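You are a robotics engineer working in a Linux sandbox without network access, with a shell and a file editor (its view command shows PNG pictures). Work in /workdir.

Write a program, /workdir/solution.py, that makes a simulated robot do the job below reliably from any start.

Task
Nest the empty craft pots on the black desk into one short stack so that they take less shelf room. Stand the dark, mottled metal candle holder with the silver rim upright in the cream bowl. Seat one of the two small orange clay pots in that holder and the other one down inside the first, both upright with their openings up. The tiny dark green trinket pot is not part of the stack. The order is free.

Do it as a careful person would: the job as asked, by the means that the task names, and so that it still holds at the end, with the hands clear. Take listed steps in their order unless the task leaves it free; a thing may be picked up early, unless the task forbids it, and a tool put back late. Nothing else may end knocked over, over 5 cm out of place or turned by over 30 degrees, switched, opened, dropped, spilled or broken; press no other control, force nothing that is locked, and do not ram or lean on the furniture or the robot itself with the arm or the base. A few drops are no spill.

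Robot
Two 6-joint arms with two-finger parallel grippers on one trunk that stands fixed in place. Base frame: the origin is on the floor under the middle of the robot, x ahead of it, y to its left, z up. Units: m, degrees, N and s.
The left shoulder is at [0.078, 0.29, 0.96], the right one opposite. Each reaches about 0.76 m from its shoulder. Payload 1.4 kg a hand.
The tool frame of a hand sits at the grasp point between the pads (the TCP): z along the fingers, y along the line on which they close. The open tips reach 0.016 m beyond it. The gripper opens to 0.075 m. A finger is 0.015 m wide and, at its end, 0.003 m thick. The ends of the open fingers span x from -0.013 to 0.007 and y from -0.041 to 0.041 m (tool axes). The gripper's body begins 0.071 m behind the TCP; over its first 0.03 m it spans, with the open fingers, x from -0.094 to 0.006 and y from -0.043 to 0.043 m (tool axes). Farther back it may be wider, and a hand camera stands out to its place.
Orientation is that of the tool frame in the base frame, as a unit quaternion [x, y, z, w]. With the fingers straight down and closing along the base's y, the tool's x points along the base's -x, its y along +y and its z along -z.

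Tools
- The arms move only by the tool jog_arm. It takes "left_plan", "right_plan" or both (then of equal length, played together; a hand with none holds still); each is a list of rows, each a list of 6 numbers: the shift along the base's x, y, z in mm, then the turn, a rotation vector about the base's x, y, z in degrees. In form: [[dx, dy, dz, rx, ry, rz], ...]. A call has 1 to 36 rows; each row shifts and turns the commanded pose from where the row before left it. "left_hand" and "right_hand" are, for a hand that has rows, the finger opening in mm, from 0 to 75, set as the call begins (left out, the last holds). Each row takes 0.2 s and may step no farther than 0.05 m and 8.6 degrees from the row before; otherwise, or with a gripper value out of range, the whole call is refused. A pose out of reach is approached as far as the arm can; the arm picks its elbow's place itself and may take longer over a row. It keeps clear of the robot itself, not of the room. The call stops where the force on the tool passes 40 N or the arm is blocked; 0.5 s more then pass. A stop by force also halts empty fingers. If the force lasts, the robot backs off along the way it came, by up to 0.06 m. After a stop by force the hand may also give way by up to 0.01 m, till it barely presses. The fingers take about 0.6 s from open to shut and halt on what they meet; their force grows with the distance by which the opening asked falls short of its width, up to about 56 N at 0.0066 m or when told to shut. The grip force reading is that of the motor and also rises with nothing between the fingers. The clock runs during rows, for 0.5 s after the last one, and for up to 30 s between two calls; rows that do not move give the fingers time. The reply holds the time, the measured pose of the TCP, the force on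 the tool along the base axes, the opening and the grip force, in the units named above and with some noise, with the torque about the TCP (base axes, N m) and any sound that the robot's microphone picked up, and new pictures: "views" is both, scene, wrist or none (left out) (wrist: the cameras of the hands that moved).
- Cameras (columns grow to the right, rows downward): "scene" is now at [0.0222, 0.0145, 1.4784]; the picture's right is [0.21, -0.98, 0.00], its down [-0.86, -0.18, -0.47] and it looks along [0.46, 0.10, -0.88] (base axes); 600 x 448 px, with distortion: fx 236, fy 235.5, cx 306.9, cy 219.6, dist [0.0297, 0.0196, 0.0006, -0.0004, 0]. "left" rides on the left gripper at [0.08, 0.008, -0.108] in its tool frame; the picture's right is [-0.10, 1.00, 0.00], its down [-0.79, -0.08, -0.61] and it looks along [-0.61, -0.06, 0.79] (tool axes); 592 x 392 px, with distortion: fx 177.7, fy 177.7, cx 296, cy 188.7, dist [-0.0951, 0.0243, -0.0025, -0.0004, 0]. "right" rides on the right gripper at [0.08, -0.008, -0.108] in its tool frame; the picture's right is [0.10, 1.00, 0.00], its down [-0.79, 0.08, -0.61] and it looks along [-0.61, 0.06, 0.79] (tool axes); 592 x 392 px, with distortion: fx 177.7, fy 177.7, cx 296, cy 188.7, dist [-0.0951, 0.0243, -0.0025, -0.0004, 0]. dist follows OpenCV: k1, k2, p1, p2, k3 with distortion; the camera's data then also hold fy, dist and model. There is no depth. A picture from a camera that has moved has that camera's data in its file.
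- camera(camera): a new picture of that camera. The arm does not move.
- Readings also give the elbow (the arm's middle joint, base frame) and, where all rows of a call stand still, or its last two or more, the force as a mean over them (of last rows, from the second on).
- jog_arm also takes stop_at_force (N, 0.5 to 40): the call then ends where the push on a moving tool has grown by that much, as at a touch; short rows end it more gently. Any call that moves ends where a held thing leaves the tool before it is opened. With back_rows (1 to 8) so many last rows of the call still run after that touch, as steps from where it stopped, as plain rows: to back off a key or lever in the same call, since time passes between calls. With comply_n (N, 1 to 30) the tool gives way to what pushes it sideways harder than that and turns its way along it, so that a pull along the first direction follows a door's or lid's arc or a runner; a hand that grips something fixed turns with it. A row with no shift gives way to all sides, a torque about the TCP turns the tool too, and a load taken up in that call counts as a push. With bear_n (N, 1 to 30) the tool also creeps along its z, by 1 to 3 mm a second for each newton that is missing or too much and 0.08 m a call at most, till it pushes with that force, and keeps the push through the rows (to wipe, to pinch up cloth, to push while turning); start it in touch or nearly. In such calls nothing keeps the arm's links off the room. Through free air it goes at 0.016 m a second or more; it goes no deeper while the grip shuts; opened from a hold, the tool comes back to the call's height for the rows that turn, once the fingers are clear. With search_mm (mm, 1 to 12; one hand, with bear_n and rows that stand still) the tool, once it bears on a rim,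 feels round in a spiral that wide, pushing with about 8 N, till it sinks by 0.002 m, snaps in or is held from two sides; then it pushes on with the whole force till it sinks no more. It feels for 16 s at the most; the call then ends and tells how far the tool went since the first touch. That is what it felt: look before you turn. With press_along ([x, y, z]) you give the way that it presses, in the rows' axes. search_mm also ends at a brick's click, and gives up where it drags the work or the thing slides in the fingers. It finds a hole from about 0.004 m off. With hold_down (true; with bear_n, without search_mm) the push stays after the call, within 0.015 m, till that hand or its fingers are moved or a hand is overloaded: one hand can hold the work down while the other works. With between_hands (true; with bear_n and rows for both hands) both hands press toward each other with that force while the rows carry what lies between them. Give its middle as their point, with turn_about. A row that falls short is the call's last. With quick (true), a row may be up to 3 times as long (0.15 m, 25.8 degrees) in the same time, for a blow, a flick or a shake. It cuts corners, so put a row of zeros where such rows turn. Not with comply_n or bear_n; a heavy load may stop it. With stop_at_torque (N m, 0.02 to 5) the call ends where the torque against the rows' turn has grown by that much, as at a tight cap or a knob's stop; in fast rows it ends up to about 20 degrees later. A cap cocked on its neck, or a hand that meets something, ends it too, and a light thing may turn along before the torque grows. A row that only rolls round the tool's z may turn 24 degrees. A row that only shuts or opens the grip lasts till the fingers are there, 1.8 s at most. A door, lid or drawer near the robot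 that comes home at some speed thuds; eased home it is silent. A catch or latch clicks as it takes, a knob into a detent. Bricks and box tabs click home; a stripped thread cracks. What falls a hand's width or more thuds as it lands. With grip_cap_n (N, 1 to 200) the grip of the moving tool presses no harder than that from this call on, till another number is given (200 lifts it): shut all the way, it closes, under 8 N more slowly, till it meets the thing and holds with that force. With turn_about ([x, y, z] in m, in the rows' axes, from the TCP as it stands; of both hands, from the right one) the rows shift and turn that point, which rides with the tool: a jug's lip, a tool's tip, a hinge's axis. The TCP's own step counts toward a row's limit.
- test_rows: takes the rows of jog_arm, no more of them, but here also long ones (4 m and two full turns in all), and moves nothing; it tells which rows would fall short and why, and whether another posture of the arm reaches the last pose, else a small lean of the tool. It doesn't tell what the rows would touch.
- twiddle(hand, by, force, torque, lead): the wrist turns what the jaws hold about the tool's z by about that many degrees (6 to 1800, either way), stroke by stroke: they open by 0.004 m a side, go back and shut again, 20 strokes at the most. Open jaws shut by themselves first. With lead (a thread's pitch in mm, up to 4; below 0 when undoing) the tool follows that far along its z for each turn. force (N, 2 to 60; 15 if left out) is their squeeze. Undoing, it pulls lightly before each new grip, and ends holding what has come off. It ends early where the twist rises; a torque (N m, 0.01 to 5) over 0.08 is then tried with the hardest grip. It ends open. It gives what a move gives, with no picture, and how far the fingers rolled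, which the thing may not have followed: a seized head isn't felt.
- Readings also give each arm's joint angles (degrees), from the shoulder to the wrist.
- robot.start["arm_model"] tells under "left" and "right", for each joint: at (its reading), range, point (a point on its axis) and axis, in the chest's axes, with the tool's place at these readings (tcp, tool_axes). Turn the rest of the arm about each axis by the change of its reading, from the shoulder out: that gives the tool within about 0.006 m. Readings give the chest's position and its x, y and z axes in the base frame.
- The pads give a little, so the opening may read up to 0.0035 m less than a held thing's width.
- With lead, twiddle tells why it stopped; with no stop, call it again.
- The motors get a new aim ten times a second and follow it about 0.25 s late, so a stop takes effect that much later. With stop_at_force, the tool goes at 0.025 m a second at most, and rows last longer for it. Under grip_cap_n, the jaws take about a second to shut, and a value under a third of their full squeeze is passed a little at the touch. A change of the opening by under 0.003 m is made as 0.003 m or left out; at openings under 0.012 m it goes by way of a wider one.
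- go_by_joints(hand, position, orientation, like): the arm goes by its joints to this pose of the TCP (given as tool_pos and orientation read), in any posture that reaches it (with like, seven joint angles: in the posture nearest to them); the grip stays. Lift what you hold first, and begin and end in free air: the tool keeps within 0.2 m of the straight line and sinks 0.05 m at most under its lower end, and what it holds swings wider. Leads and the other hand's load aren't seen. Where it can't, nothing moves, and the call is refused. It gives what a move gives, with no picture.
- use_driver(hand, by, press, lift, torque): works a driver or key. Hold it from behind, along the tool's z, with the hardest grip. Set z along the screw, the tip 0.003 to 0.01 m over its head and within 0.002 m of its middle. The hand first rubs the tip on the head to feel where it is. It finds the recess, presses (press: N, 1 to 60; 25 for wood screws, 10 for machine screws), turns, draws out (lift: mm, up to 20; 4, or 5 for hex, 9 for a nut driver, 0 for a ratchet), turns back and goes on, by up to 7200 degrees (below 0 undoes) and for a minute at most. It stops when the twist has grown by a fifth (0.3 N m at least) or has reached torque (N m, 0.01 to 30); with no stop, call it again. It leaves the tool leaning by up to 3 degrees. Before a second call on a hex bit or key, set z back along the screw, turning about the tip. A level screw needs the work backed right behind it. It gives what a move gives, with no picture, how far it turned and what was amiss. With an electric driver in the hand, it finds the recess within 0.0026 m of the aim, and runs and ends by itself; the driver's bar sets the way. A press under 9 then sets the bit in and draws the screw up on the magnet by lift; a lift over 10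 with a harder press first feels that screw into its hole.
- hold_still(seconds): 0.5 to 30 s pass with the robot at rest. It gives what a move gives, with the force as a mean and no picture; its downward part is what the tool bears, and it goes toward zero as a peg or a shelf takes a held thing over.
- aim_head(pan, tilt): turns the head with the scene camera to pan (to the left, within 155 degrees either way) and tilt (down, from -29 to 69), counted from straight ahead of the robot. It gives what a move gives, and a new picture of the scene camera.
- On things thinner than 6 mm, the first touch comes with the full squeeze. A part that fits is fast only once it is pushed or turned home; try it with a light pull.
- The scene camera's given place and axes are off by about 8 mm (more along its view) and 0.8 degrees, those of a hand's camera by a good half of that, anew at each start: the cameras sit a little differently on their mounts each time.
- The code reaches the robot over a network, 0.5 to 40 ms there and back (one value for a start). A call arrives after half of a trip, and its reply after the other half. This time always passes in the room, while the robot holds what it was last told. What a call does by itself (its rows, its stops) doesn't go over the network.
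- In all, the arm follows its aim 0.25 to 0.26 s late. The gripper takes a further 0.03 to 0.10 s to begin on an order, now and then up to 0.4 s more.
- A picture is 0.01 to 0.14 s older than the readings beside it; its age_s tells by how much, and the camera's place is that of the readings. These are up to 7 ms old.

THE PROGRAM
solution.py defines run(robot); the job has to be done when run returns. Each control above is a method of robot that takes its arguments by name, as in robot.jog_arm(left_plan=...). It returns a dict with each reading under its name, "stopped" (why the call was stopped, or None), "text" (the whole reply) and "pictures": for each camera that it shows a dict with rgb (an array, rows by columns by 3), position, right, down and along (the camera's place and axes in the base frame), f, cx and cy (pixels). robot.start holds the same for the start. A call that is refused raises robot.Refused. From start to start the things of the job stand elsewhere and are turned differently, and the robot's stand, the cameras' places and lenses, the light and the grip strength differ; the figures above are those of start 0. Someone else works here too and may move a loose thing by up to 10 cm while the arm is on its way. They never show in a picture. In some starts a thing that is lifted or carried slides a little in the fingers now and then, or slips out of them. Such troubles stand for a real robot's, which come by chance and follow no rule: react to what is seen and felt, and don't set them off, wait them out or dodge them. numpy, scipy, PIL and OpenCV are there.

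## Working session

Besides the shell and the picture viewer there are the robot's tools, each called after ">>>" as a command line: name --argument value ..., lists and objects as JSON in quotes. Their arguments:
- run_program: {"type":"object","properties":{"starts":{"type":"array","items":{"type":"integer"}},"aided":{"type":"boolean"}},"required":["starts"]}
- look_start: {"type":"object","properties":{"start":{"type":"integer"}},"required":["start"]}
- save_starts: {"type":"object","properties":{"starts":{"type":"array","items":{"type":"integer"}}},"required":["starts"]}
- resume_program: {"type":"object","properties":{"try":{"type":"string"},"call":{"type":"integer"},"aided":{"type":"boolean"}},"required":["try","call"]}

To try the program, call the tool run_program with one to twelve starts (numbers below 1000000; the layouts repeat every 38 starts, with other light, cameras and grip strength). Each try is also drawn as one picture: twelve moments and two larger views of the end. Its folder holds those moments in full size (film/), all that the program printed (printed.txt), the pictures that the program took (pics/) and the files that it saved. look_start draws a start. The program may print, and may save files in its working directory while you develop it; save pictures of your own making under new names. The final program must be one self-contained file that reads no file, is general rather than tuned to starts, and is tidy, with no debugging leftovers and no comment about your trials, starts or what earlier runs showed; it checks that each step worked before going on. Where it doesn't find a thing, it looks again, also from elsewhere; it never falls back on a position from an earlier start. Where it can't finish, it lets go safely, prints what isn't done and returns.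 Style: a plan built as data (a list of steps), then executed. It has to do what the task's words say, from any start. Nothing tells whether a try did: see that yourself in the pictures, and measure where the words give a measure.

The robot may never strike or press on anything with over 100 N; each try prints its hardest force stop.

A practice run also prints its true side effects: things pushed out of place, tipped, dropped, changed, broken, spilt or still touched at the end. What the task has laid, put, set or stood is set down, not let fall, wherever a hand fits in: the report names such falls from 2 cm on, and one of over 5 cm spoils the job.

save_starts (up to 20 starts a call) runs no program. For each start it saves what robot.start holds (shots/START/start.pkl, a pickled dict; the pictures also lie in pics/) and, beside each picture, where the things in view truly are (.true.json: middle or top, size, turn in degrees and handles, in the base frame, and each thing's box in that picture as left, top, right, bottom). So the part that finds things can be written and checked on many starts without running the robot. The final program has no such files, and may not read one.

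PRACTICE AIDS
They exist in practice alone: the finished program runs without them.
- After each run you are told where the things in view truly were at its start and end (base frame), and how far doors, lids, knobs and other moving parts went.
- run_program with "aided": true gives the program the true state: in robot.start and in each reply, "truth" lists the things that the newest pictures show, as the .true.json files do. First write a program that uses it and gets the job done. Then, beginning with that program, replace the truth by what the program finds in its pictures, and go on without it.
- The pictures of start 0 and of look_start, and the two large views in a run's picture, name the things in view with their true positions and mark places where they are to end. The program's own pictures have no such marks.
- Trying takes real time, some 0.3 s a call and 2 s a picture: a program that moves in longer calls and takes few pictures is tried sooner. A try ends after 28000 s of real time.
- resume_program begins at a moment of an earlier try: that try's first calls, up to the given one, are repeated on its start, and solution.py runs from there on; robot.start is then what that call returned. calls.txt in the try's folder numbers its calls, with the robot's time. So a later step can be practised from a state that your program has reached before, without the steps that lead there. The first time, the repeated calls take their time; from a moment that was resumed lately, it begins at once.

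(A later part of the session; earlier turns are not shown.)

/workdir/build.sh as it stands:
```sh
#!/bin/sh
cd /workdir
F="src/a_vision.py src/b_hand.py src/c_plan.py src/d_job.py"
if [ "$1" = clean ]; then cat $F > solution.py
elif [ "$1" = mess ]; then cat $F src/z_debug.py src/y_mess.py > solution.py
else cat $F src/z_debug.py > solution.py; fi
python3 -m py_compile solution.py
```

View /workdir/runs/025_start240/film.png

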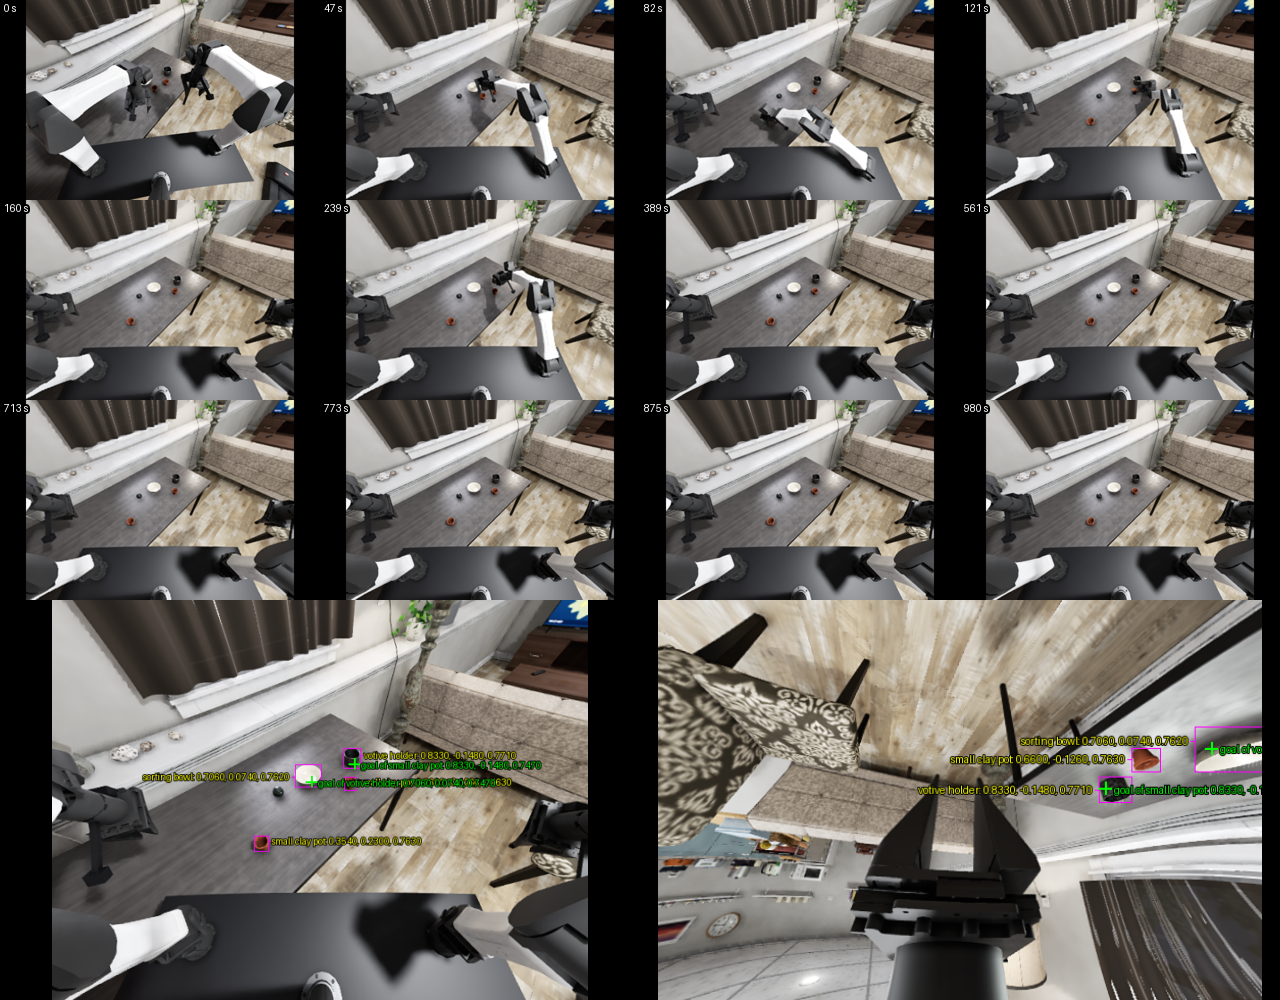

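View /workdir/runs/025_start246/film.png

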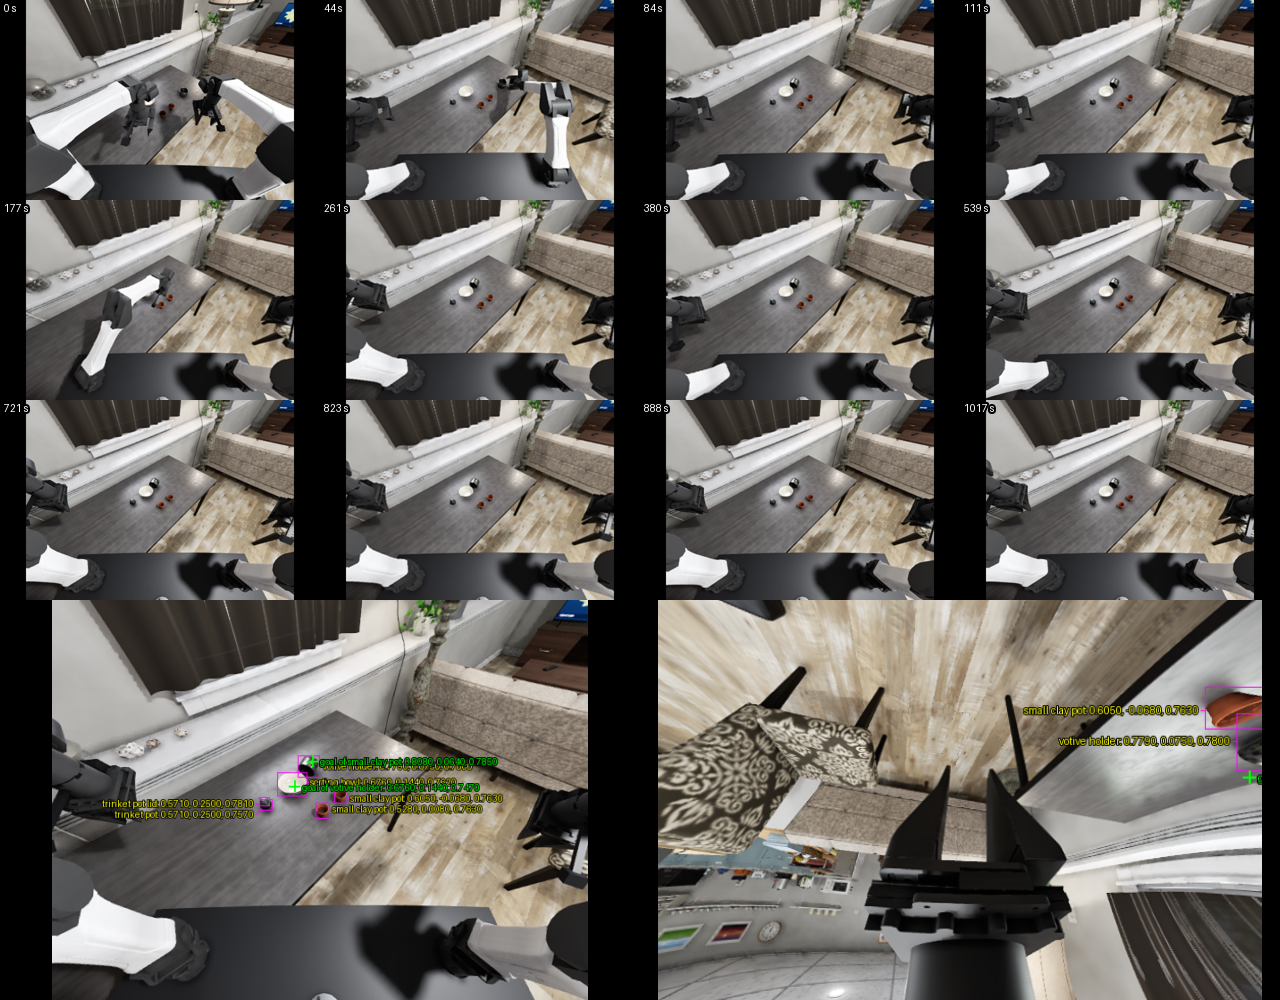

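View /workdir/runs/025_start241/film.png

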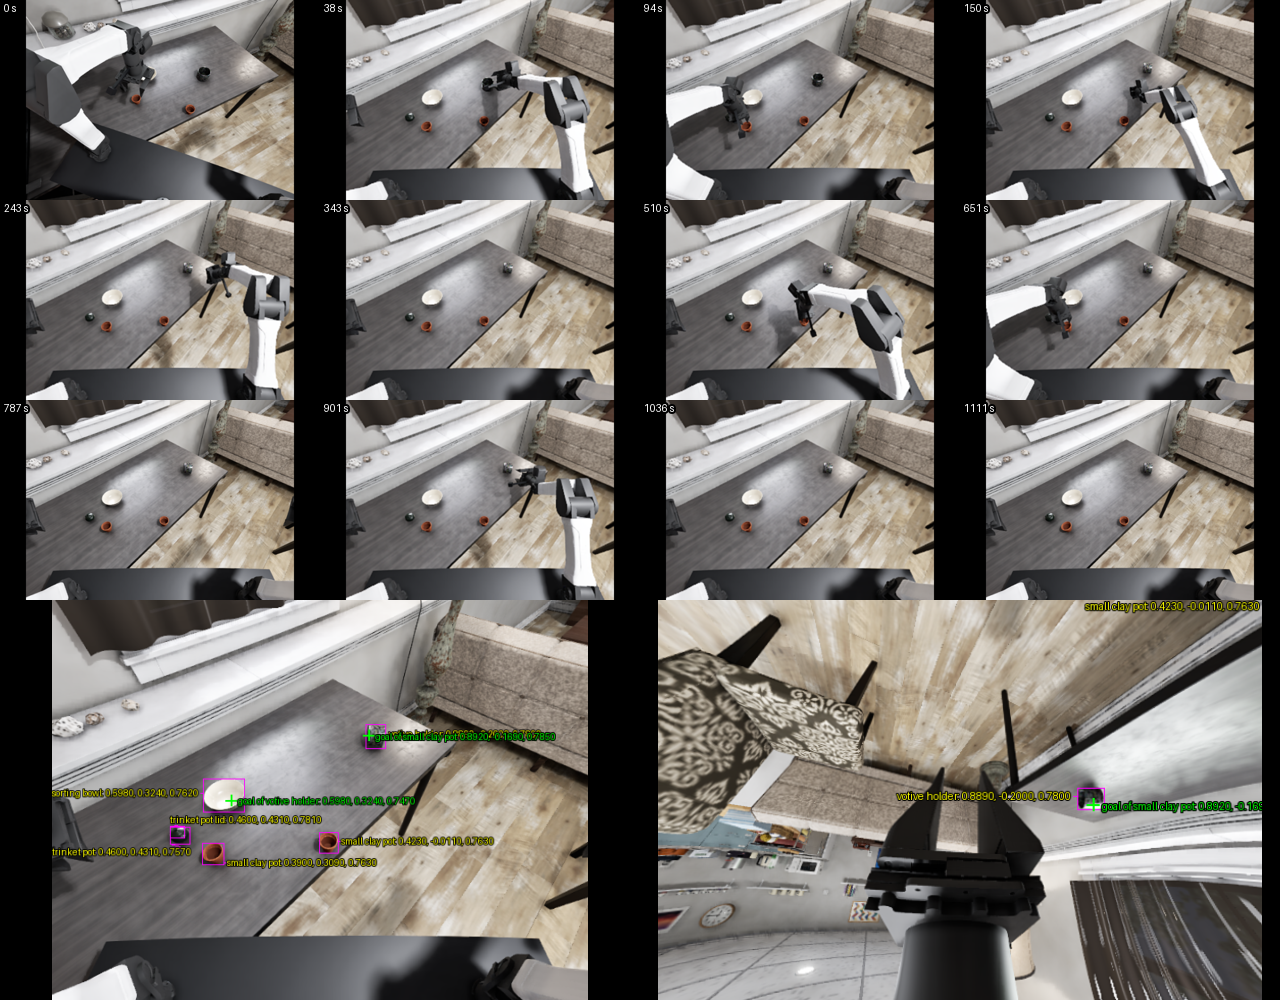

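```bash
cd /workdir && cat src/a_vision.py
```

```text
"""Nest two clay pots in the candle holder and stand the holder in the bowl.

The head camera maps the desk.  The hands' cameras then fit the things'
outlines, which gives both where a thing is and how far the hand truly is from
its reading.  The job is a list of steps; each one is checked by eye, and the
list is made anew from a fresh map whenever a step fails.
"""
from contextlib import suppress
from dataclasses import dataclass, field, replace
from functools import lru_cache, partial
from itertools import product

import cv2
import numpy as np
from scipy.spatial.transform import Rotation

DESK = 0.74
UP = np.array([0.0, 0.0, 1.0])
TOPPLED = 12


# ---------------------------------------------------------------- geometry

def unit(v):
    return v / max(np.linalg.norm(v), 1e-9)


def turn(rotvec):
    return Rotation.from_rotvec(rotvec).as_matrix()


def rotvec(matrix):
    return Rotation.from_matrix(matrix).as_rotvec()


def swing(a, b):
    """The shortest turn, as a rotation vector, that takes direction a to b."""
    normal = np.cross(a, b)
    size = np.linalg.norm(normal)
    return np.arctan2(size, a @ b) * (normal / size if size > 1e-9 else np.array([1.0, 0, 0]))


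def angle(a, b):
    return np.degrees(np.linalg.norm(swing(a, b)))


def heading(degrees):
    return np.array([np.cos(np.radians(degrees)), np.sin(np.radians(degrees)), 0.0])


def apart(a, b):
    return np.hypot(a[0] - b[0], a[1] - b[1])


def without(things, thing):
    return [t for t in things if t is not thing]


def grid(*axes):
    return np.stack(np.meshgrid(*axes, indexing="ij"), -1).reshape(-1, len(axes))


def ring(radius, height, count=36):
    t = np.linspace(0, 2 * np.pi, count, endpoint=False)
    return np.c_[radius * np.cos(t), radius * np.sin(t), np.full(count, height)]


def leaning(yaw, tilt):
    """The direction that leans by tilt from straight up toward heading yaw."""
    return np.sin(np.radians(tilt)) * heading(yaw) + np.cos(np.radians(tilt)) * UP


def attitude(yaw, tilt, roll=0.0):
    """Tool axes with the fingers leaning from straight down toward heading yaw."""
    return Rotation.from_euler("ZYZ", [yaw, 180 - tilt, roll], degrees=True).as_matrix()


# ------------------------------------------------------------------ things

@dataclass(frozen=True)
class Shape:
    """A round thing.  Its outline is given by rings (radius, height over the foot).
    What is seated in it has its foot at seat, give or take play (height, lean).
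    On its side it leans by lying."""
    radius: float
    height: float
    foot: float
    cue: str
    solids: tuple
    mouth: tuple = None
    seat: float = 0.0
    play: tuple = None
    lying: float = 90.0


POT = Shape(0.027, 0.047, 0.017, "red", (((0.0267, 0.046), (0.0265, 0.036)), ((0.0233, 0.036), (0.017, 0.0))),
            (0.0263, 0.0463), 0.026, (0.002, 3), 80.0)
HOLDER = Shape(0.042, 0.062, 0.042, "dark", (((0.0417, 0.0616), (0.0415, 0.0)),), (0.0386, 0.062), 0.0035, (0.0005, 1))
BOWL = Shape(0.064, 0.043, 0.046, "cream", (), (0.0642, 0.042), 0.009, (0.0015, 5))
TRINKET = Shape(0.026, 0.052, 0.026, "dark",
                (((0.014, 0.0), (0.024, 0.012), (0.026, 0.022), (0.019, 0.035), (0.006, 0.046)),))


@dataclass(eq=False)
class Thing:
    """pos is the middle of its foot; on is what it is seated in."""
    name: str
    shape: Shape
    pos: np.ndarray
    axis: np.ndarray = field(default_factory=UP.copy)
    on: "Thing" = None

    def points(self, local):
        return np.asarray(local) @ turn(swing(UP, self.axis)).T + self.pos

    def at(self, height):
        return self.pos + height * self.axis

    @property
    def middle(self):
        return self.at(self.shape.height / 2)

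    @property
    def top(self):
        return self.at(self.shape.height)

    @property
    def seat(self):
        return self.at(self.shape.seat)

    @property
    def tilt(self):
        return angle(self.axis, UP)

    @property
    def body(self):
        """Points whose hull is the thing's outside."""
        shape = self.shape
        return self.points(np.vstack([ring(*r) for r in sum(shape.solids, ()) or ((shape.foot, 0), shape.mouth)]))

    @property
    def root(self):
        return self.on.root if self.on else self

    def rides(self, other):
        return self.on is not None and (self.on is other or self.on.rides(other))

    def rested(self, place, axis=UP, floor=DESK):
        """A copy that rests on the floor with this axis and with its middle over place."""
        thing = replace(self, pos=np.r_[place[:2], 0] - axis * self.shape.height / 2, axis=axis, on=None)
        return replace(thing, pos=thing.pos + UP * (floor - thing.body[:, 2].min()))

    def follow(self, before, after):
        """Move as if fixed to a thing that went from one pose to another."""
        rotation = turn(swing(before.axis, after.axis))
        self.pos, self.axis = after.pos + rotation @ (self.pos - before.pos), rotation @ self.axis

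    def move(self, to, things):
        """Take on another pose, together with all that is seated in it."""
        before = replace(self)
        for thing in things:
            if thing is self or thing.rides(self):
                thing.follow(before, to)

    def cylindrical(self, points):
        """Each point's height along the axis, and how far outside the wall it lies."""
        shape, offsets = self.shape, points - self.pos
        height = offsets @ self.axis
        wall = shape.foot + (shape.radius - shape.foot) * np.clip(1.3 * height / shape.height, 0, 1)
        return height, np.linalg.norm(offsets - height[..., None] * self.axis, axis=-1) - wall

    def distance(self, points):
        """How near the nearest of the points comes to this thing.  Only the bowl has room for a hand inside."""
        height, outside = self.cylindrical(points)
        if self.shape is BOWL:
            outside = np.minimum(np.abs(outside) - 0.002, np.maximum(outside, height - self.shape.seat))
        return np.max([outside, height - self.shape.height, -height], 0).min()

    def hides(self, points, eye):
        """Which of the points this thing's wall or floor hides from the eye."""
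        rays = points[:, None] + np.linspace(0.004, 1, 120)[:, None] * (eye - points)[:, None]
        height, outside = self.cylindrical(rays)
        level = (height > 0) & (height < self.shape.height + 0.002)
        from_outside = (level & (outside >= 0)).any(1) | (height[:, 0] < 0)
        return (level & (outside < 0)).any(1) & from_outside


# ------------------------------------------------------------------ vision

@dataclass
class Outline:
    """Points in a thing's frame, their outward normals in the picture, and the share of the whole that they are."""
    features: tuple
    cue: str
    points: np.ndarray
    normals: np.ndarray
    share: float


class View:
    """A picture, its camera, and the cues in which the things stand out."""

    def __init__(self, picture):
        self.rgb = np.asarray(picture["rgb"], np.float32)
        self.pos = np.array(picture["position"], float)
        axes = np.array([picture["right"], picture["down"], picture["along"]], float).T
        self.rot = Rotation.from_matrix(axes).as_matrix()
        self.lens = np.array([[picture["f"], 0, picture["cx"]],
                              [0, picture.get("fy", picture["f"]), picture["cy"]], [0, 0, 1]], float)
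        self.dist = np.array(picture.get("dist", np.zeros(5)), float)
        soft = cv2.GaussianBlur(self.rgb, (0, 0), 0.7)
        light = np.sqrt(soft.mean(2) + 10) / 4.5
        red, green, blue = soft.transpose(2, 0, 1)
        cast, around = np.median((red + 5) / (green + 5)), cv2.GaussianBlur(red + green, (0, 0), 5)
        self.cues = {"dark": -light,
                     "cream": light + 14 * (green - blue) / (green + blue + 20),
                     "red": 3 * np.clip((red - cast * green) / (around + 20), 0, 0.45),
                     "glow": np.sqrt(np.maximum(red - 0.8 * green, 0) + 5) / 4.5}
        self.free = np.zeros(light.shape, np.float32)
        self.free[4:-4, 4:-4] = 1

    def pixels(self, points):
        local = (np.asarray(points) - self.pos) @ self.rot
        depth = np.maximum(local[..., 2], 0.25 * np.linalg.norm(local, axis=-1))
        x, y = local[..., 0] / depth, local[..., 1] / depth
        k1, k2, p1, p2, k3 = self.dist
        r = x * x + y * y
        gain = 1 + r * (k1 + r * (k2 + r * k3))
        bent = np.stack([x * gain + 2 * p1 * x * y + p2 * (r + 2 * x * x),
                         y * gain + p1 * (r + 2 * y * y) + 2 * p2 * x * y], -1)
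        return bent * self.lens.diagonal()[:2] + self.lens[:2, 2]

    def ray(self, pixel):
        flat = cv2.undistortPointsIter(np.array([[pixel]], float), self.lens, self.dist, None, None, (3, 40, 1e-6))
        return unit(self.rot @ np.append(flat.ravel(), 1))

    def on_level(self, pixel, z):
        ray = self.ray(pixel)
        return self.pos + ray * (z - self.pos[2]) / min(ray[2], -0.05)

    @staticmethod
    def sample(image, pixels):
        pixels = np.atleast_2d(pixels).astype(np.float32)
        flat = pixels.reshape(len(pixels), -1, 2)
        values = cv2.remap(image, flat[..., 0], flat[..., 1], cv2.INTER_LINEAR)
        return values.reshape(pixels.shape[:-1] + image.shape[2:])

    def cover(self, points):
        """Leave out of all fits what lies behind these points' hull."""
        cv2.fillConvexPoly(self.free, cv2.convexHull(self.pixels(points).astype(np.int32)), 0)

    def hull(self, thing, rings):
        local = np.vstack([ring(*r) for r in rings])
        pixels = self.pixels(thing.points(local)).astype(np.float32)
        order = cv2.convexHull(pixels, returnPoints=False).ravel()
        return local[order], pixels[order]

    def features(self, thing, others):
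        """The cue, the solids and the mouth by which a thing shows from here.  Of a pot down in the holder
        only the lip is lit.  From above, the holder's wall mirrors the bowl; from the side, it has no mouth."""
        shape = thing.shape
        steep = unit(self.pos - thing.top) @ thing.axis
        if shape is POT:
            sunk = any(o.shape is HOLDER and np.linalg.norm(o.at(0.052) - thing.top) < 0.02 for o in others)
            return ("glow", (), shape.mouth) if sunk else (shape.cue, shape.solids, None)
        if shape is HOLDER:
            mirrors = steep > 0.6 and any(o.shape is BOWL and apart(o.pos, thing.pos) < 0.08 for o in others)
            return shape.cue, () if mirrors else shape.solids, shape.mouth if steep > 0.12 else None
        return shape.cue, shape.solids, shape.mouth

    def outline(self, thing, others, features=None, count=48):
        """The part of a thing's outline that nothing hides."""
        cue, solids, mouth = features = features or self.features(thing, others)
        loops = [self.hull(thing, rings) for rings in solids + (((mouth,),) if mouth else ())]
        polygons = [pixels for _, pixels in loops[:len(solids)]]
        alike = [self.hull(o, rings)[1] for o in others if o.shape is thing.shape for rings in solids]
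        points, normals, total = [], [], 0
        for index, (local, pixels) in enumerate(loops):
            number = count * 3 // 2 if index == len(solids) else count * 2 // 3 if mouth else count
            steps = np.roll(pixels, -1, 0) - pixels
            lengths = np.linalg.norm(steps, axis=1) + 1e-9
            ends = np.cumsum(lengths)
            along = (np.arange(number) + 0.5) / number * ends[-1]
            side = np.searchsorted(ends, along)
            part = (1 - (ends[side] - along) / lengths[side])[:, None]
            spots = local[side] + part * (np.roll(local, -1, 0) - local)[side]
            seen = (pixels[side] + part * steps[side]).tolist()

            def clear_of(polygon, margin):
                return np.array([cv2.pointPolygonTest(polygon, p, True) < -margin for p in seen])

            keep = np.ones(number, bool)
            if index < len(solids):
                for polygon in polygons[:index] + polygons[index + 1:]:
                    keep &= clear_of(polygon, 0.7)
                if mouth:
                    keep &= spots[:, 2] < mouth[1] - 0.004
            total += keep.sum()
            for polygon in alike:
                keep &= clear_of(polygon, 2.0)
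            points.append(spots[keep])
            normals.append((steps[side][:, ::-1] * [1, -1] / lengths[side, None])[keep])
        points, normals = np.vstack(points), np.vstack(normals)
        if len(points):
            world = thing.points(points)
            keep = self.sample(self.free, self.pixels(world)) > 0.99
            for other in others:
                keep &= ~other.hides(world, self.pos)
            points, normals = points[keep], normals[keep]
        return Outline(features, cue, points, normals, len(points) / max(total, 1))

    def edges(self, cue, pixels, normals, reach):
        """The nearest strong edge along each normal, and how clear it is (0 to 1)."""
        offsets = np.arange(-reach - 1, reach + 1.01, 0.5)
        values = self.sample(self.cues[cue], pixels[:, None] + offsets[:, None] * normals[:, None])
        falls, offsets = values[:, :-4] - values[:, 4:], offsets[2:-2]
        best = np.argmax(falls * np.exp(-0.5 * (offsets / reach) ** 2), 1)
        inner = np.clip(best, 1, len(offsets) - 2)
        a, b, c = (falls[np.arange(len(pixels)), inner + k] for k in (-1, 0, 1))
        shift = offsets[inner] + 0.5 * np.clip(0.5 * (a - c) / np.minimum(a - 2 * b + c, -1e-6), -1, 1)
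        return pixels + shift[:, None] * normals, np.clip(b / 0.18, 0, 1) * (best == inner)

    def contrast(self, outline, pixels):
        """For each placing of an outline (a row of pixels), how well its cue falls off across it."""
        inner, outer = (self.sample(self.cues[outline.cue], pixels + k * outline.normals) for k in (-1.4, 1.4))
        return (np.tanh((inner - outer) / 0.15) * self.sample(self.free, pixels)).mean(-1)


@dataclass
class Match:
    """A thing's outline and the picture's edges that go with it."""
    outline: Outline
    edges: np.ndarray
    weights: np.ndarray

    @classmethod
    def of(cls, view, thing, others, reach, features=None):
        outline = view.outline(thing, others, features)
        if len(outline.points) < 8:
            return None
        pixels = view.pixels(thing.points(outline.points))
        return cls(outline, *view.edges(outline.cue, pixels, outline.normals, reach))

    def misses(self, view, world):
        return ((view.pixels(world) - self.edges) * self.outline.normals).sum(1)

    def quality(self, view, thing):
        return float(np.mean(self.weights * (np.abs(self.misses(view, thing.points(self.outline.points))) < 1.2)))

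    def slopes(self, view, thing):
        world = thing.points(self.outline.points)
        misses = self.misses(view, world)
        slopes = np.array([self.misses(view, world + 1e-5 * e) - misses for e in np.eye(3)]).T / 1e-5
        return world, misses, slopes


@dataclass
class Fit:
    thing: Thing
    match: Match = None
    quality: float = 0.0

    @property
    def share(self):
        return self.match.outline.share if self.match else 0.0


def nudged(thing, step):
    """A thing shifted, and turned about its middle."""
    axis = turn(step[3:]) @ thing.axis
    return replace(thing, pos=thing.middle + step[:3] - axis * thing.shape.height / 2, axis=axis)


def leeway(shift, lean):
    """The six ways in which a pose may be off, as columns of shift and turn."""
    return np.diag(np.r_[np.broadcast_to(shift, 3), np.radians(np.broadcast_to(lean, 3))])


def snap(view, guess, others, modes, reaches=(3, 2, 2), blur=0.0, features=None):
    """Fit a thing to the edges near its guessed outline, within the leeway given by modes.
    All edges together may be out by about blur pixels."""
    thing, amounts, features = guess, np.zeros(7), features or view.features(guess, others)
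    for reach in reaches:
        match = Match.of(view, thing, others, reach, features)
        if match is None:
            return Fit(thing)
        for _ in range(2):
            world, misses, slopes = match.slopes(view, thing)
            misses += blur * amounts[6]
            jacobian = np.c_[np.c_[slopes, np.cross(world - thing.middle, slopes)] @ modes, np.full(len(misses), blur)]
            weighted = jacobian.T * (match.weights / (1 + (misses / (0.35 * reach)) ** 2))
            amounts -= np.linalg.solve(weighted @ jacobian + np.eye(7), weighted @ misses + amounts)
            thing = nudged(guess, modes @ amounts[:6])
    match.edges -= blur * amounts[6] * match.outline.normals
    return Fit(thing, match, match.quality(view, thing))


def contrasts(view, guess, others, steps):
    """The contrast of a thing's outline after each of these shifts and turns."""
    outline = view.outline(guess, others, count=28)
    if len(outline.points) < 6:
        return np.zeros(len(steps))
    arms = guess.points(outline.points) - guess.middle
    placings = arms @ turn(-steps[:, 3:]) + guess.middle + steps[:, None, :3]
    return view.contrast(outline, view.pixels(placings))


def sweep(view, guess, others, reach):
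    """The best place for a thing on its level, within reach of the guess, and the contrast there."""
    steps = grid(*[np.linspace(-reach, reach, 21)] * 2, *[[0]] * 4)
    scores = contrasts(view, guess, others, steps)
    return nudged(guess, steps[scores.argmax()]), scores.max()


def spot(view, guess, others, span):
    """Look for a thing at its guessed place, then within span pixels of it, nearer or farther too."""
    near = snap(view, guess, others, leeway(0.005, 2))
    if near.quality > 0.8:
        return near
    sight = guess.middle - view.pos
    across = unit(np.cross(sight, view.rot[:, 1]))
    axes = np.array([across, unit(np.cross(sight, across))]) * np.linalg.norm(sight) / view.lens[0, 0]
    tries = grid(*[np.arange(-span, span + 1, 1.8)] * 2, np.linspace(-1, 1, 5) * min(0.18, 0.04 + span / 200))
    steps = np.c_[tries @ np.vstack([axes, sight]), np.zeros_like(tries)]
    scores = contrasts(view, guess, others, steps) - 0.08 * (tries[:, :2] ** 2).sum(1) / span ** 2
    best, features = Fit(guess), view.features(guess, others)
    for _ in range(3):
        index = scores.argmax()
        around = [nudged(o, steps[index]) if o.rides(guess) else o for o in others]
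        fit = snap(view, nudged(guess, steps[index]), around, leeway(0.02, 4), (5, 3, 2, 2), 0, features)
        best = max(best, fit, key=lambda f: f.quality)
        if best.quality > 0.75:
            break
        scores[np.linalg.norm(tries - tries[index], axis=1) < 5] = -1
    return best if best.quality > near.quality + 0.1 else near


def fit_seated(view, thing, others):
    """Fit a seated thing where it was last seen or, if that is clearly better, anywhere in its seat."""
    base = thing.on
    height, lean = base.shape.play
    anywhere, _ = sweep(view, replace(thing, pos=base.seat, axis=base.axis), others, 0.012)
    modes = leeway((0.002, 0.002, height), lean)
    near, far = (snap(view, guess, others, modes, (4, 3, 3), 0.5) for guess in (thing, anywhere))
    return far if far.quality > near.quality + 0.08 and far.share > 0.5 else near


def tumble(views, thing, others):
    """The resting pose that fits all the pictures best: upright, leaning, on its side or upside down."""
    floor = max([DESK] + [o.seat[2] for o in others if o.shape is BOWL and apart(o.pos, thing.middle) < 0.05])
    best = Fit(thing)
    for tilt, step in ((0, 360), (thing.shape.lying, 20), (180, 360), (35, 45)):
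        for yaw in range(0, 360, step):
            guess = thing.rested(thing.middle, leaning(yaw, tilt), floor)
            fits = [spot(view, guess, others, 30) for view in views]
            quality = np.mean([fit.quality for fit in fits]) + 0.1 * (tilt == 0) - 0.1 * (tilt == 35)
            if quality > best.quality:
                axis = sum(fit.thing.axis for fit in fits)
                axis = leaning(np.degrees(np.arctan2(axis[1], axis[0])), angle(axis, UP) if tilt == 35 else tilt)
                place = views[-1].on_level(views[-1].pixels(fits[-1].thing.middle), guess.middle[2])
                best = Fit(thing.rested(place, axis, floor), quality=quality)
    return best


def scan(view, shape, others=()):
    """The likeliest places of such a thing on the desk, with their contrast, best first."""
    tiles = grid(np.arange(0.3, 0.95, 0.1), np.arange(-0.55, 0.6, 0.1), [DESK])
    found = []
    for thing, score in sorted((sweep(view, Thing("", shape, tile), (), 0.05) for tile in tiles), key=lambda f: -f[1]):
        known = [*others, *(f[0] for f in found)]
        if all(apart(thing.pos, o.pos) > 0.8 * (shape.radius + o.shape.radius) for o in known):
            found.append((thing, score))
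    return found
```

```bash
cd /workdir && cat src/z_debug.py; ls; ls runs/025_start246/pics | grep png | head -40 | tr '\n' ' '; du -sh runs; df -h . | tail -1
```

```text
# ---- development hooks (not part of the final program)
import pickle as _pickle
import time as _time
np.set_printoptions(precision=1, suppress=True, linewidth=200)
_run, _look, _looks, _log, _lines = run, Hand.look, [], [], []
_NAMES = {POT: "small clay pot", HOLDER: "votive holder", BOWL: "sorting bowl"}
_print = print


def _note(*a):
    _lines.append(" ".join(map(str, a)))


def print(*a):
    _note(*a)
    _print(*a)


class _Robot:
    def __init__(self, robot):
        self._r, self.start, self.Refused, self.n = robot, robot.start, robot.Refused, 0

    def __getattr__(self, name):
        def call(**k):
            reply = getattr(self._r, name)(**k)
            self.n += 1
            extra = [l for l in reply["text"].split("\n") if not l.startswith(("t:", "left_", "right_", "chest", "head", "left joints", "right joints", "truth", "stops so far"))]
            if reply.get("stopped"):
                print(f"  !! call {self.n} t={reply.get('t')}", extra)
            elif extra:
                _note(f"  !! call {self.n} t={reply.get('t')}", extra)
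            _log.append((name, k, reply))
            return reply
        return call


def _pack(things):
    return [(t.name, t.pos.copy(), t.axis.copy(), things.index(t.on) if t.on else None) for t in things]


def _debug_look(self, things, target=None, span=24):
    state = dict(side=self.side, shift=self.shift, twist=self.twist, mount=self.mount, doubt=self.doubt, seen_from=self.seen_from,
                 load=things.index(self.load) if self.load else None, held=self.held and (self.held.pos, self.held.axis),
                 planned=self.planned and (self.planned.pos, self.planned.rot, self.planned.opening), things=_pack(things), target=things.index(target) if target else None, span=span, call=len(_log))
    seen = _look(self, things, target, span)
    view = self.view
    im = cv2.resize((255 * (view.rgb / 255) ** 0.75).astype(np.uint8), None, fx=2, fy=2, interpolation=cv2.INTER_CUBIC)
    line = f"L{len(_looks):02d} c{self.robot.n} {self.side[0]} z={self.pos[2]:.3f} o={self.opening * 1000:.1f} miss={np.round((self.goal[0] - self.reading()[0]) * 1000).astype(int)} sh={np.round(self.shift * 1000).astype(int)} tw={np.degrees(rotvec(self.twist))}"
    for t in things:
        held = self.load and t.root is self.load
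        points = view.outline(t, without(things, t)).points
        for u in view.pixels(t.points(points)) if len(points) else ():
            cv2.circle(im, tuple(int(round(c * 2 + 0.5)) for c in u), 1, (0, 255, 255) if held else (0, 255, 0) if t in seen else (255, 0, 0), -1)
        if held and t is self.load or target is not None and t.root is target.root:
            line += f" | {t.name}{'*' if held else ''} q{seen.get(t, 0):.2f} {np.round((t.pos - [0, 0, DESK]) * 1000).astype(int)} {angle(t.axis, UP):.0f}d"
            T = [x for x in self.reply.get("truth", []) if x["name"] == _NAMES.get(t.shape)]
            if T:
                x = min(T, key=lambda x: np.linalg.norm((x["centre"] - t.middle) * [1, 1, 2]))
                line += f" e{np.round((t.middle - x['centre']) * 1000).astype(int)} {x['tilt']}d"
    _note(line + f" n{len(seen)}")
    cv2.putText(im, f"L{len(_looks):02d}", (360, 20), 0, 0.6, (255, 255, 0), 2)
    cv2.imwrite(f"look{len(_looks):02d}.jpg", im[:560, :, ::-1])
    _looks.append(state)
    return seen


Hand.look = _debug_look
_plan, _take, _calibrate = Job.plan, Job.take, Hand.calibrate


def _debug_plan(self):
    t = _time.process_time()
    _note("map", [(x.name[:7], *np.round(x.pos[:2] * 1000).astype(int).tolist(), round(x.tilt), x.on and x.on.name) for x in self.things])
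    steps = _plan(self)
    print(f"plan {_time.process_time() - t:.0f}s:", "; ".join(f"{s.thing.name}>{s.base.name if s.base else np.round(s.spot[:2] * 100).astype(int)}{'' if s.axis[2] > 0.9 else 'lying'} {s.hand.side[0]}{angle(s.way.take.rot[:, 2], -UP):.0f}{'N' if s.way.haul else 'E' if abs(s.way.take.rot[2, 1]) > 0.9 else 'R' if s.way.pinches else ''}" for s in steps))
    return steps


def _debug_take(self, step):
    _note("==", step.thing.name, step.base and step.base.name, step.hand.side, np.round(step.way.take.pos * 1000))
    return _take(self, step)


def _debug_calibrate(self):
    score = _calibrate(self)
    _note(f"calibrate {self.side} {score:.2f}", self.mount * 1000)
    return score


_tumble, _tumbles = tumble, []


def tumble(views, thing, others):
    t = _time.process_time()
    fit = _tumble(views, thing, others)
    T = [x for x in _log[-1][2].get("truth", []) if x["name"] == _NAMES.get(thing.shape)]
    x = min(T, key=lambda x: np.linalg.norm(x["centre"] - thing.middle)) if T else None
    print(f"tumble{len(_tumbles)} {_time.process_time() - t:.0f}s {thing.name} q{fit.quality:.2f} tilt {fit.thing.tilt:.0f} yaw {np.degrees(np.arctan2(*fit.thing.axis[1::-1])):.0f}", np.round(fit.thing.middle * 1000), "truth", x and (x["centre"], x["tilt"]))
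    _tumbles.append(([dict(rgb=v.rgb.astype(np.uint8), pos=v.pos, rot=v.rot, lens=v.lens, dist=v.dist, free=v.free.astype(np.uint8)) for v in views], _pack([replace(t, on=None) for t in [thing] + others]), x))
    return fit


Job.plan, Job.take, Hand.calibrate = _debug_plan, _debug_take, _debug_calibrate


def run(robot):
    try:
        r = _Robot(robot)
        _run(r)
        x = r.aim_head(pan=0, tilt=52)
        print("end tilts", [(t["name"][-6:], t.get("tilt")) for t in x.get("truth", []) if "trinket" not in t["name"]])
    finally:
        open("notes.txt", "w").write("\n".join(_lines) + "\n")
        _pickle.dump((robot.start, _log), open("log.pkl", "wb"))
        _pickle.dump(_looks, open("looks.pkl", "wb"))
        _pickle.dump(_tumbles, open("tumbles.pkl", "wb"))
__pycache__
build.sh
calls.py
cam.py
chain.pkl
chain.py
chain2.pkl
chain2.py
collect.py
ds.py
fit0.py
fits.pkl
getheads.py
heads.pkl
jlag.py
kin.py
lay.py
lk.py
mkvar.py
mont.py
nt.sh
old
ov.py
pics
replay.py
runs
shots
slip.py
solution.py
src
start0
t1.py
t10.py
t11.py
t12.py
t13.py
t14.py
t15.py
t16.py
t17.py
t18.py
t19.py
t2.py
t20.py
t21.py
t22.py
t23.py
t24.py
t25.py
t26.py
t27.py
t28.py
t29.py
t3.py
t30.py
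t31.py
t32.py
t33.py
t34.py
t35.py
t36.py
t37.py
t38.py
t39.py
t4.py
t40.py
t41.py
t5.py
t6.py
t7.py
t8.py
t9.py
top.py
tplan.py
v
var
000_left.png 000_right.png 000_scene.png 004_left.png 006_left.png 012_right.png 014_right.png 017_scene.png 020_right.png 023_right.png 027_right.png 031_right.png 048_scene.png 050_right.png 052_right.png 055_right.png 057_right.png 061_left.png 064_left.png 067_scene.png 069_right.png 070_right.png 073_right.png 075_right.png 079_left.png 082_left.png 085_scene.png 087_right.png 088_right.png 090_right.png 093_right.png 096_right.png 098_right.png 102_left.png 104_left.png 107_scene.png 109_right.png 110_right.png 112_right.png 115_right.png 5.9G	runs
/dev/vda        252G  8.0G   74G  10% /
```

```bash
cd /workdir && ./build.sh && md5sum solution.py
```

```text
e55c329923e37fd194cd1ef143ed1e36  solution.py
```

>>> resume_program --try "025_start246" --call 1 --aided true

```text
start 246: the program ran to its end; ended at 441 s after 244 calls; force stops 0; side effects: none; picture: runs/026_start246/film.png
truly, at the start (base frame, m): votive holder middle [0.78, -0.193, 0.771], turned -55.0 degrees; sorting bowl middle [0.676, 0.144, 0.762], turned 44.0 degrees; small clay pot middle [0.605, -0.068, 0.763], turned -28.0 degrees; small clay pot middle [0.528, 0.008, 0.763], turned 67.0 degrees; trinket pot lid middle [0.571, 0.25, 0.781], turned -45.0 degrees; trinket pot middle [0.571, 0.25, 0.757], turned -45.0 degrees
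truly, at the end (base frame, m): votive holder middle [0.676, 0.143, 0.78], turned 1.0 degrees; sorting bowl middle [0.676, 0.144, 0.762], turned 44.0 degrees; small clay pot middle [0.676, 0.154, 0.803], turned 40.0 degrees; small clay pot middle [0.675, 0.156, 0.777], turned 103.0 degrees; trinket pot lid middle [0.571, 0.25, 0.781], turned -45.0 degrees
plan 16s: holder>[38  2] r52N; pot>holder l27R; pot>pot r37; holder>bowl l42R
Setback: the pot is not where it was
tumble0 5s pot q1.08 tilt 0 yaw 0 [671.  -0. 764.] truth ([0.67, -0.012, 0.763], 0)
plan 2s: pot>pot r52; holder>bowl l42R
  !! call 134 t=257.8 ['stopped in row 8 (right hand): the held thing left the tool; the commanded pose is now the measured one']
Setback: stopped in row 8 (right hand): the held thing left the tool; the commanded pose is now the measured one
tumble1 5s pot q1.09 tilt 0 yaw 0 [670.   2. 764.] truth ([0.673, -0.01, 0.763], 0)
plan 3s: pot>pot r57; holder>bowl l42R
Done: both pots are nested in the holder, and the holder stands in the bowl.
end tilts [('holder', 4), ('g bowl', 0), ('ay pot', 4), ('ay pot', 3)]
```

```bash
cd /workdir && for d in runs/01[5-9]_* runs/02[0-6]_*; do [ -f $d/printed.txt ] && grep -qE "holder>[^;]*N" $d/printed.txt && echo "$d: $(grep -E 'plan|Setback|Done|Not done' $d/printed.txt | sed -e 's/the commanded.*//' -e 's/; pot>.*//' -e 's/Done: both.*/Done/'| cut -c1-70 | head -6 | tr '\n' '|')"; done; cat mont.py | head -20; cat lk.py
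```

```text
runs/015_start12: plan 20s: pot>[46 -6] l42; holder>[38  8] r62N|Setback: the pot has been moved|plan 4s: pot>holder r17|Done|
runs/015_start41: plan 17s: holder>[44  0] r57N|Setback: the pot is not where it was|plan 2s: pot>pot l22; holder>bowl r62|Done|
runs/015_start48: plan 24s: holder>[38  2] r62N|Setback: the pot is not where it was|plan 8s: pot>holder l22|Done|
runs/015_start49: plan 15s: holder>[46 10] l57N|Done|
runs/015_start51: plan 10s: holder>[38 10] r52N|Setback: the pot is not where it was|plan 3s: pot>holder l12|Done|
runs/015_start56: plan 14s: holder>[38  2] r52N|Setback: the holder is not where it was|plan 0s: holder>bowl l42|Setback: the holder is not where it was|plan 0s: holder>bowl l42|Setback: the holder is not where it was|
runs/016_start51: plan 7s: holder>[38 10] r52N|Setback: stopped in row 1 (right hand): the held thing left the tool; |plan 5s: holder>[38 10] r42N|Setback: the holder is not where it was|plan 3s: pot>holder l12|Done|
runs/016_start79: plan 16s: holder>[44  0] r57N|Done|
runs/016_start86: plan 15s: holder>[38  2] r62N|Setback: the fingers did not shut on the holder|plan 16s: holder>[38  2] r62N|Setback: the fingers did not shut on the holder|Setback: no arm can get at everything|Setback: no arm can get at everything|
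runs/016_start94: plan 14s: holder>[38  4] r57N|Done|
runs/016_start95: plan 17s: holder>[38  0] r57N|Done|
runs/018_start117: plan 16s: pot>[46  0] r32; holder>[38 10] r62N|Setback: the pot is not where it was|plan 16s: pot>[46  0] r37; holder>[38 10] r62N|Setback: the fingers did not shut on the holder|plan 16s: holder>[38 10] r62N|Done|
runs/018_start124: plan 17s: pot>[38 24] r52; holder>[38  2] r57N|Setback: the pot is not where it was|plan 3s: pot>holder l12|Done|
runs/018_start86: plan 16s: holder>[38  2] r57N|Setback: the holder is not seen in its place|plan 1s: |Done|
runs/020_start117: plan 20s: pot>[48 -4] r32; holder>[42  6] r62N|Setback: the pot is not where it was|plan 14s: pot>[38 24] l42; holder>[42  6] r62N|Done|
runs/020_start155: plan 21s: pot>[40  6] r32; holder>[48 -2] r57N|Setback: the pot is not where it was|plan 3s: pot>holder l22|Done|
runs/020_start162: plan 17s: holder>[38  2] r57N|Setback: the pot is not where it was|plan 4s: pot>holder l17|Done|
runs/020_start163: plan 16s: holder>[46  8] l57N|Done|
runs/020_start164: plan 21s: pot>[38 24] r42; holder>[38  0] r57N|Setback: stopped in row 2 (right hand): the arm was blocked; |plan 11s: holder>[38  0] r62N|Setback: the holder does not go down|Setback: the holder does not go down|Setback: the holder does not go down|
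runs/020_start170: plan 14s: holder>[40  2] r52N|Setback: the pot is not where it was|plan 3s: pot>holder r22|Done|
runs/020_start171: plan 18s: holder>[38  0] r57N|Setback: the holder has been moved|plan 14s: holder>[38  0] r62N|Done|
runs/020_start193: plan 20s: pot>[48 -4] r32; holder>[42  6] r62N|Setback: the pot is not where it was|plan 16s: pot>[48 -4] l42; holder>[42  6] r62N|Setback: stopped in row 9 (right hand): the held thing left the tool; |plan 2s: holder>bowl r62|Done|
runs/021_start19: Setback: practice drop|plan 6s: pot>[38  0]lying l75|Setback: stopped in row 8 (left hand): the held thing left the tool; |Setback: practice drop|plan 6s: pot>[38  0] r35|Setback: stopped in row 8 (right hand): the held thing left the tool; |
runs/021_start3: Setback: the pot is not where it was|Setback: the pot is not where it was|plan 15s: holder>[44  0] r62N|Done|
runs/022_start4: Setback: the pot is not where it was|Setback: practice drop|plan 11s: pot>[38 -2] r55|plan 16s: holder>[ 46 -10] r42N|Setback: stopped in row 9 (left hand): the held thing left the tool; |plan 4s: pot>[38 30] l45|
runs/026_start246: plan 16s: holder>[38  2] r52N|Setback: the pot is not where it was|plan 2s: pot>pot r52; holder>bowl l42R|Setback: stopped in row 8 (right hand): the held thing left the tool; |plan 3s: pot>pot r57; holder>bowl l42R|Done|
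import sys
from PIL import Image,ImageDraw
def mont(files,out,cols=3,crop=None,scale=1):
    ims=[Image.open(f).convert('RGB') if isinstance(f,str) else Image.fromarray(f) for f in files]
    if crop: ims=[i.crop(crop) for i in ims]
    if scale!=1: ims=[i.resize((int(i.width*scale),int(i.height*scale)),Image.BICUBIC) for i in ims]
    w=max(i.width for i in ims);h=max(i.height for i in ims)
    W=Image.new('RGB',(w*cols,h*((len(ims)+cols-1)//cols)))
    for k,i in enumerate(ims):
        W.paste(i,((k%cols)*w,(k//cols)*h))
        if isinstance(files[k],str): ImageDraw.Draw(W).text(((k%cols)*w+2,(k//cols)*h+2),files[k].split('/')[-1],fill=(255,255,0))
    W.save(out)
if __name__=='__main__':
    mont(sys.argv[3:],sys.argv[1],int(sys.argv[2]))
import sys,glob
from mont import mont
fs=[]
for a in sys.argv[1:]:
    d,ls=a.split(':');d=sorted(glob.glob(f'runs/{d}'))[-1] if '_' in d else sorted(glob.glob(f'runs/*_start{d}'))[-1]
    for l in ls.split(','):
        r=list(map(int,l.split('-')))
        fs+=[f'{d}/look{i:02d}.jpg' for i in range(r[0],r[-1]+1)]
mont(fs,'v/a.png',4,(280,20,900,520),0.62)
```

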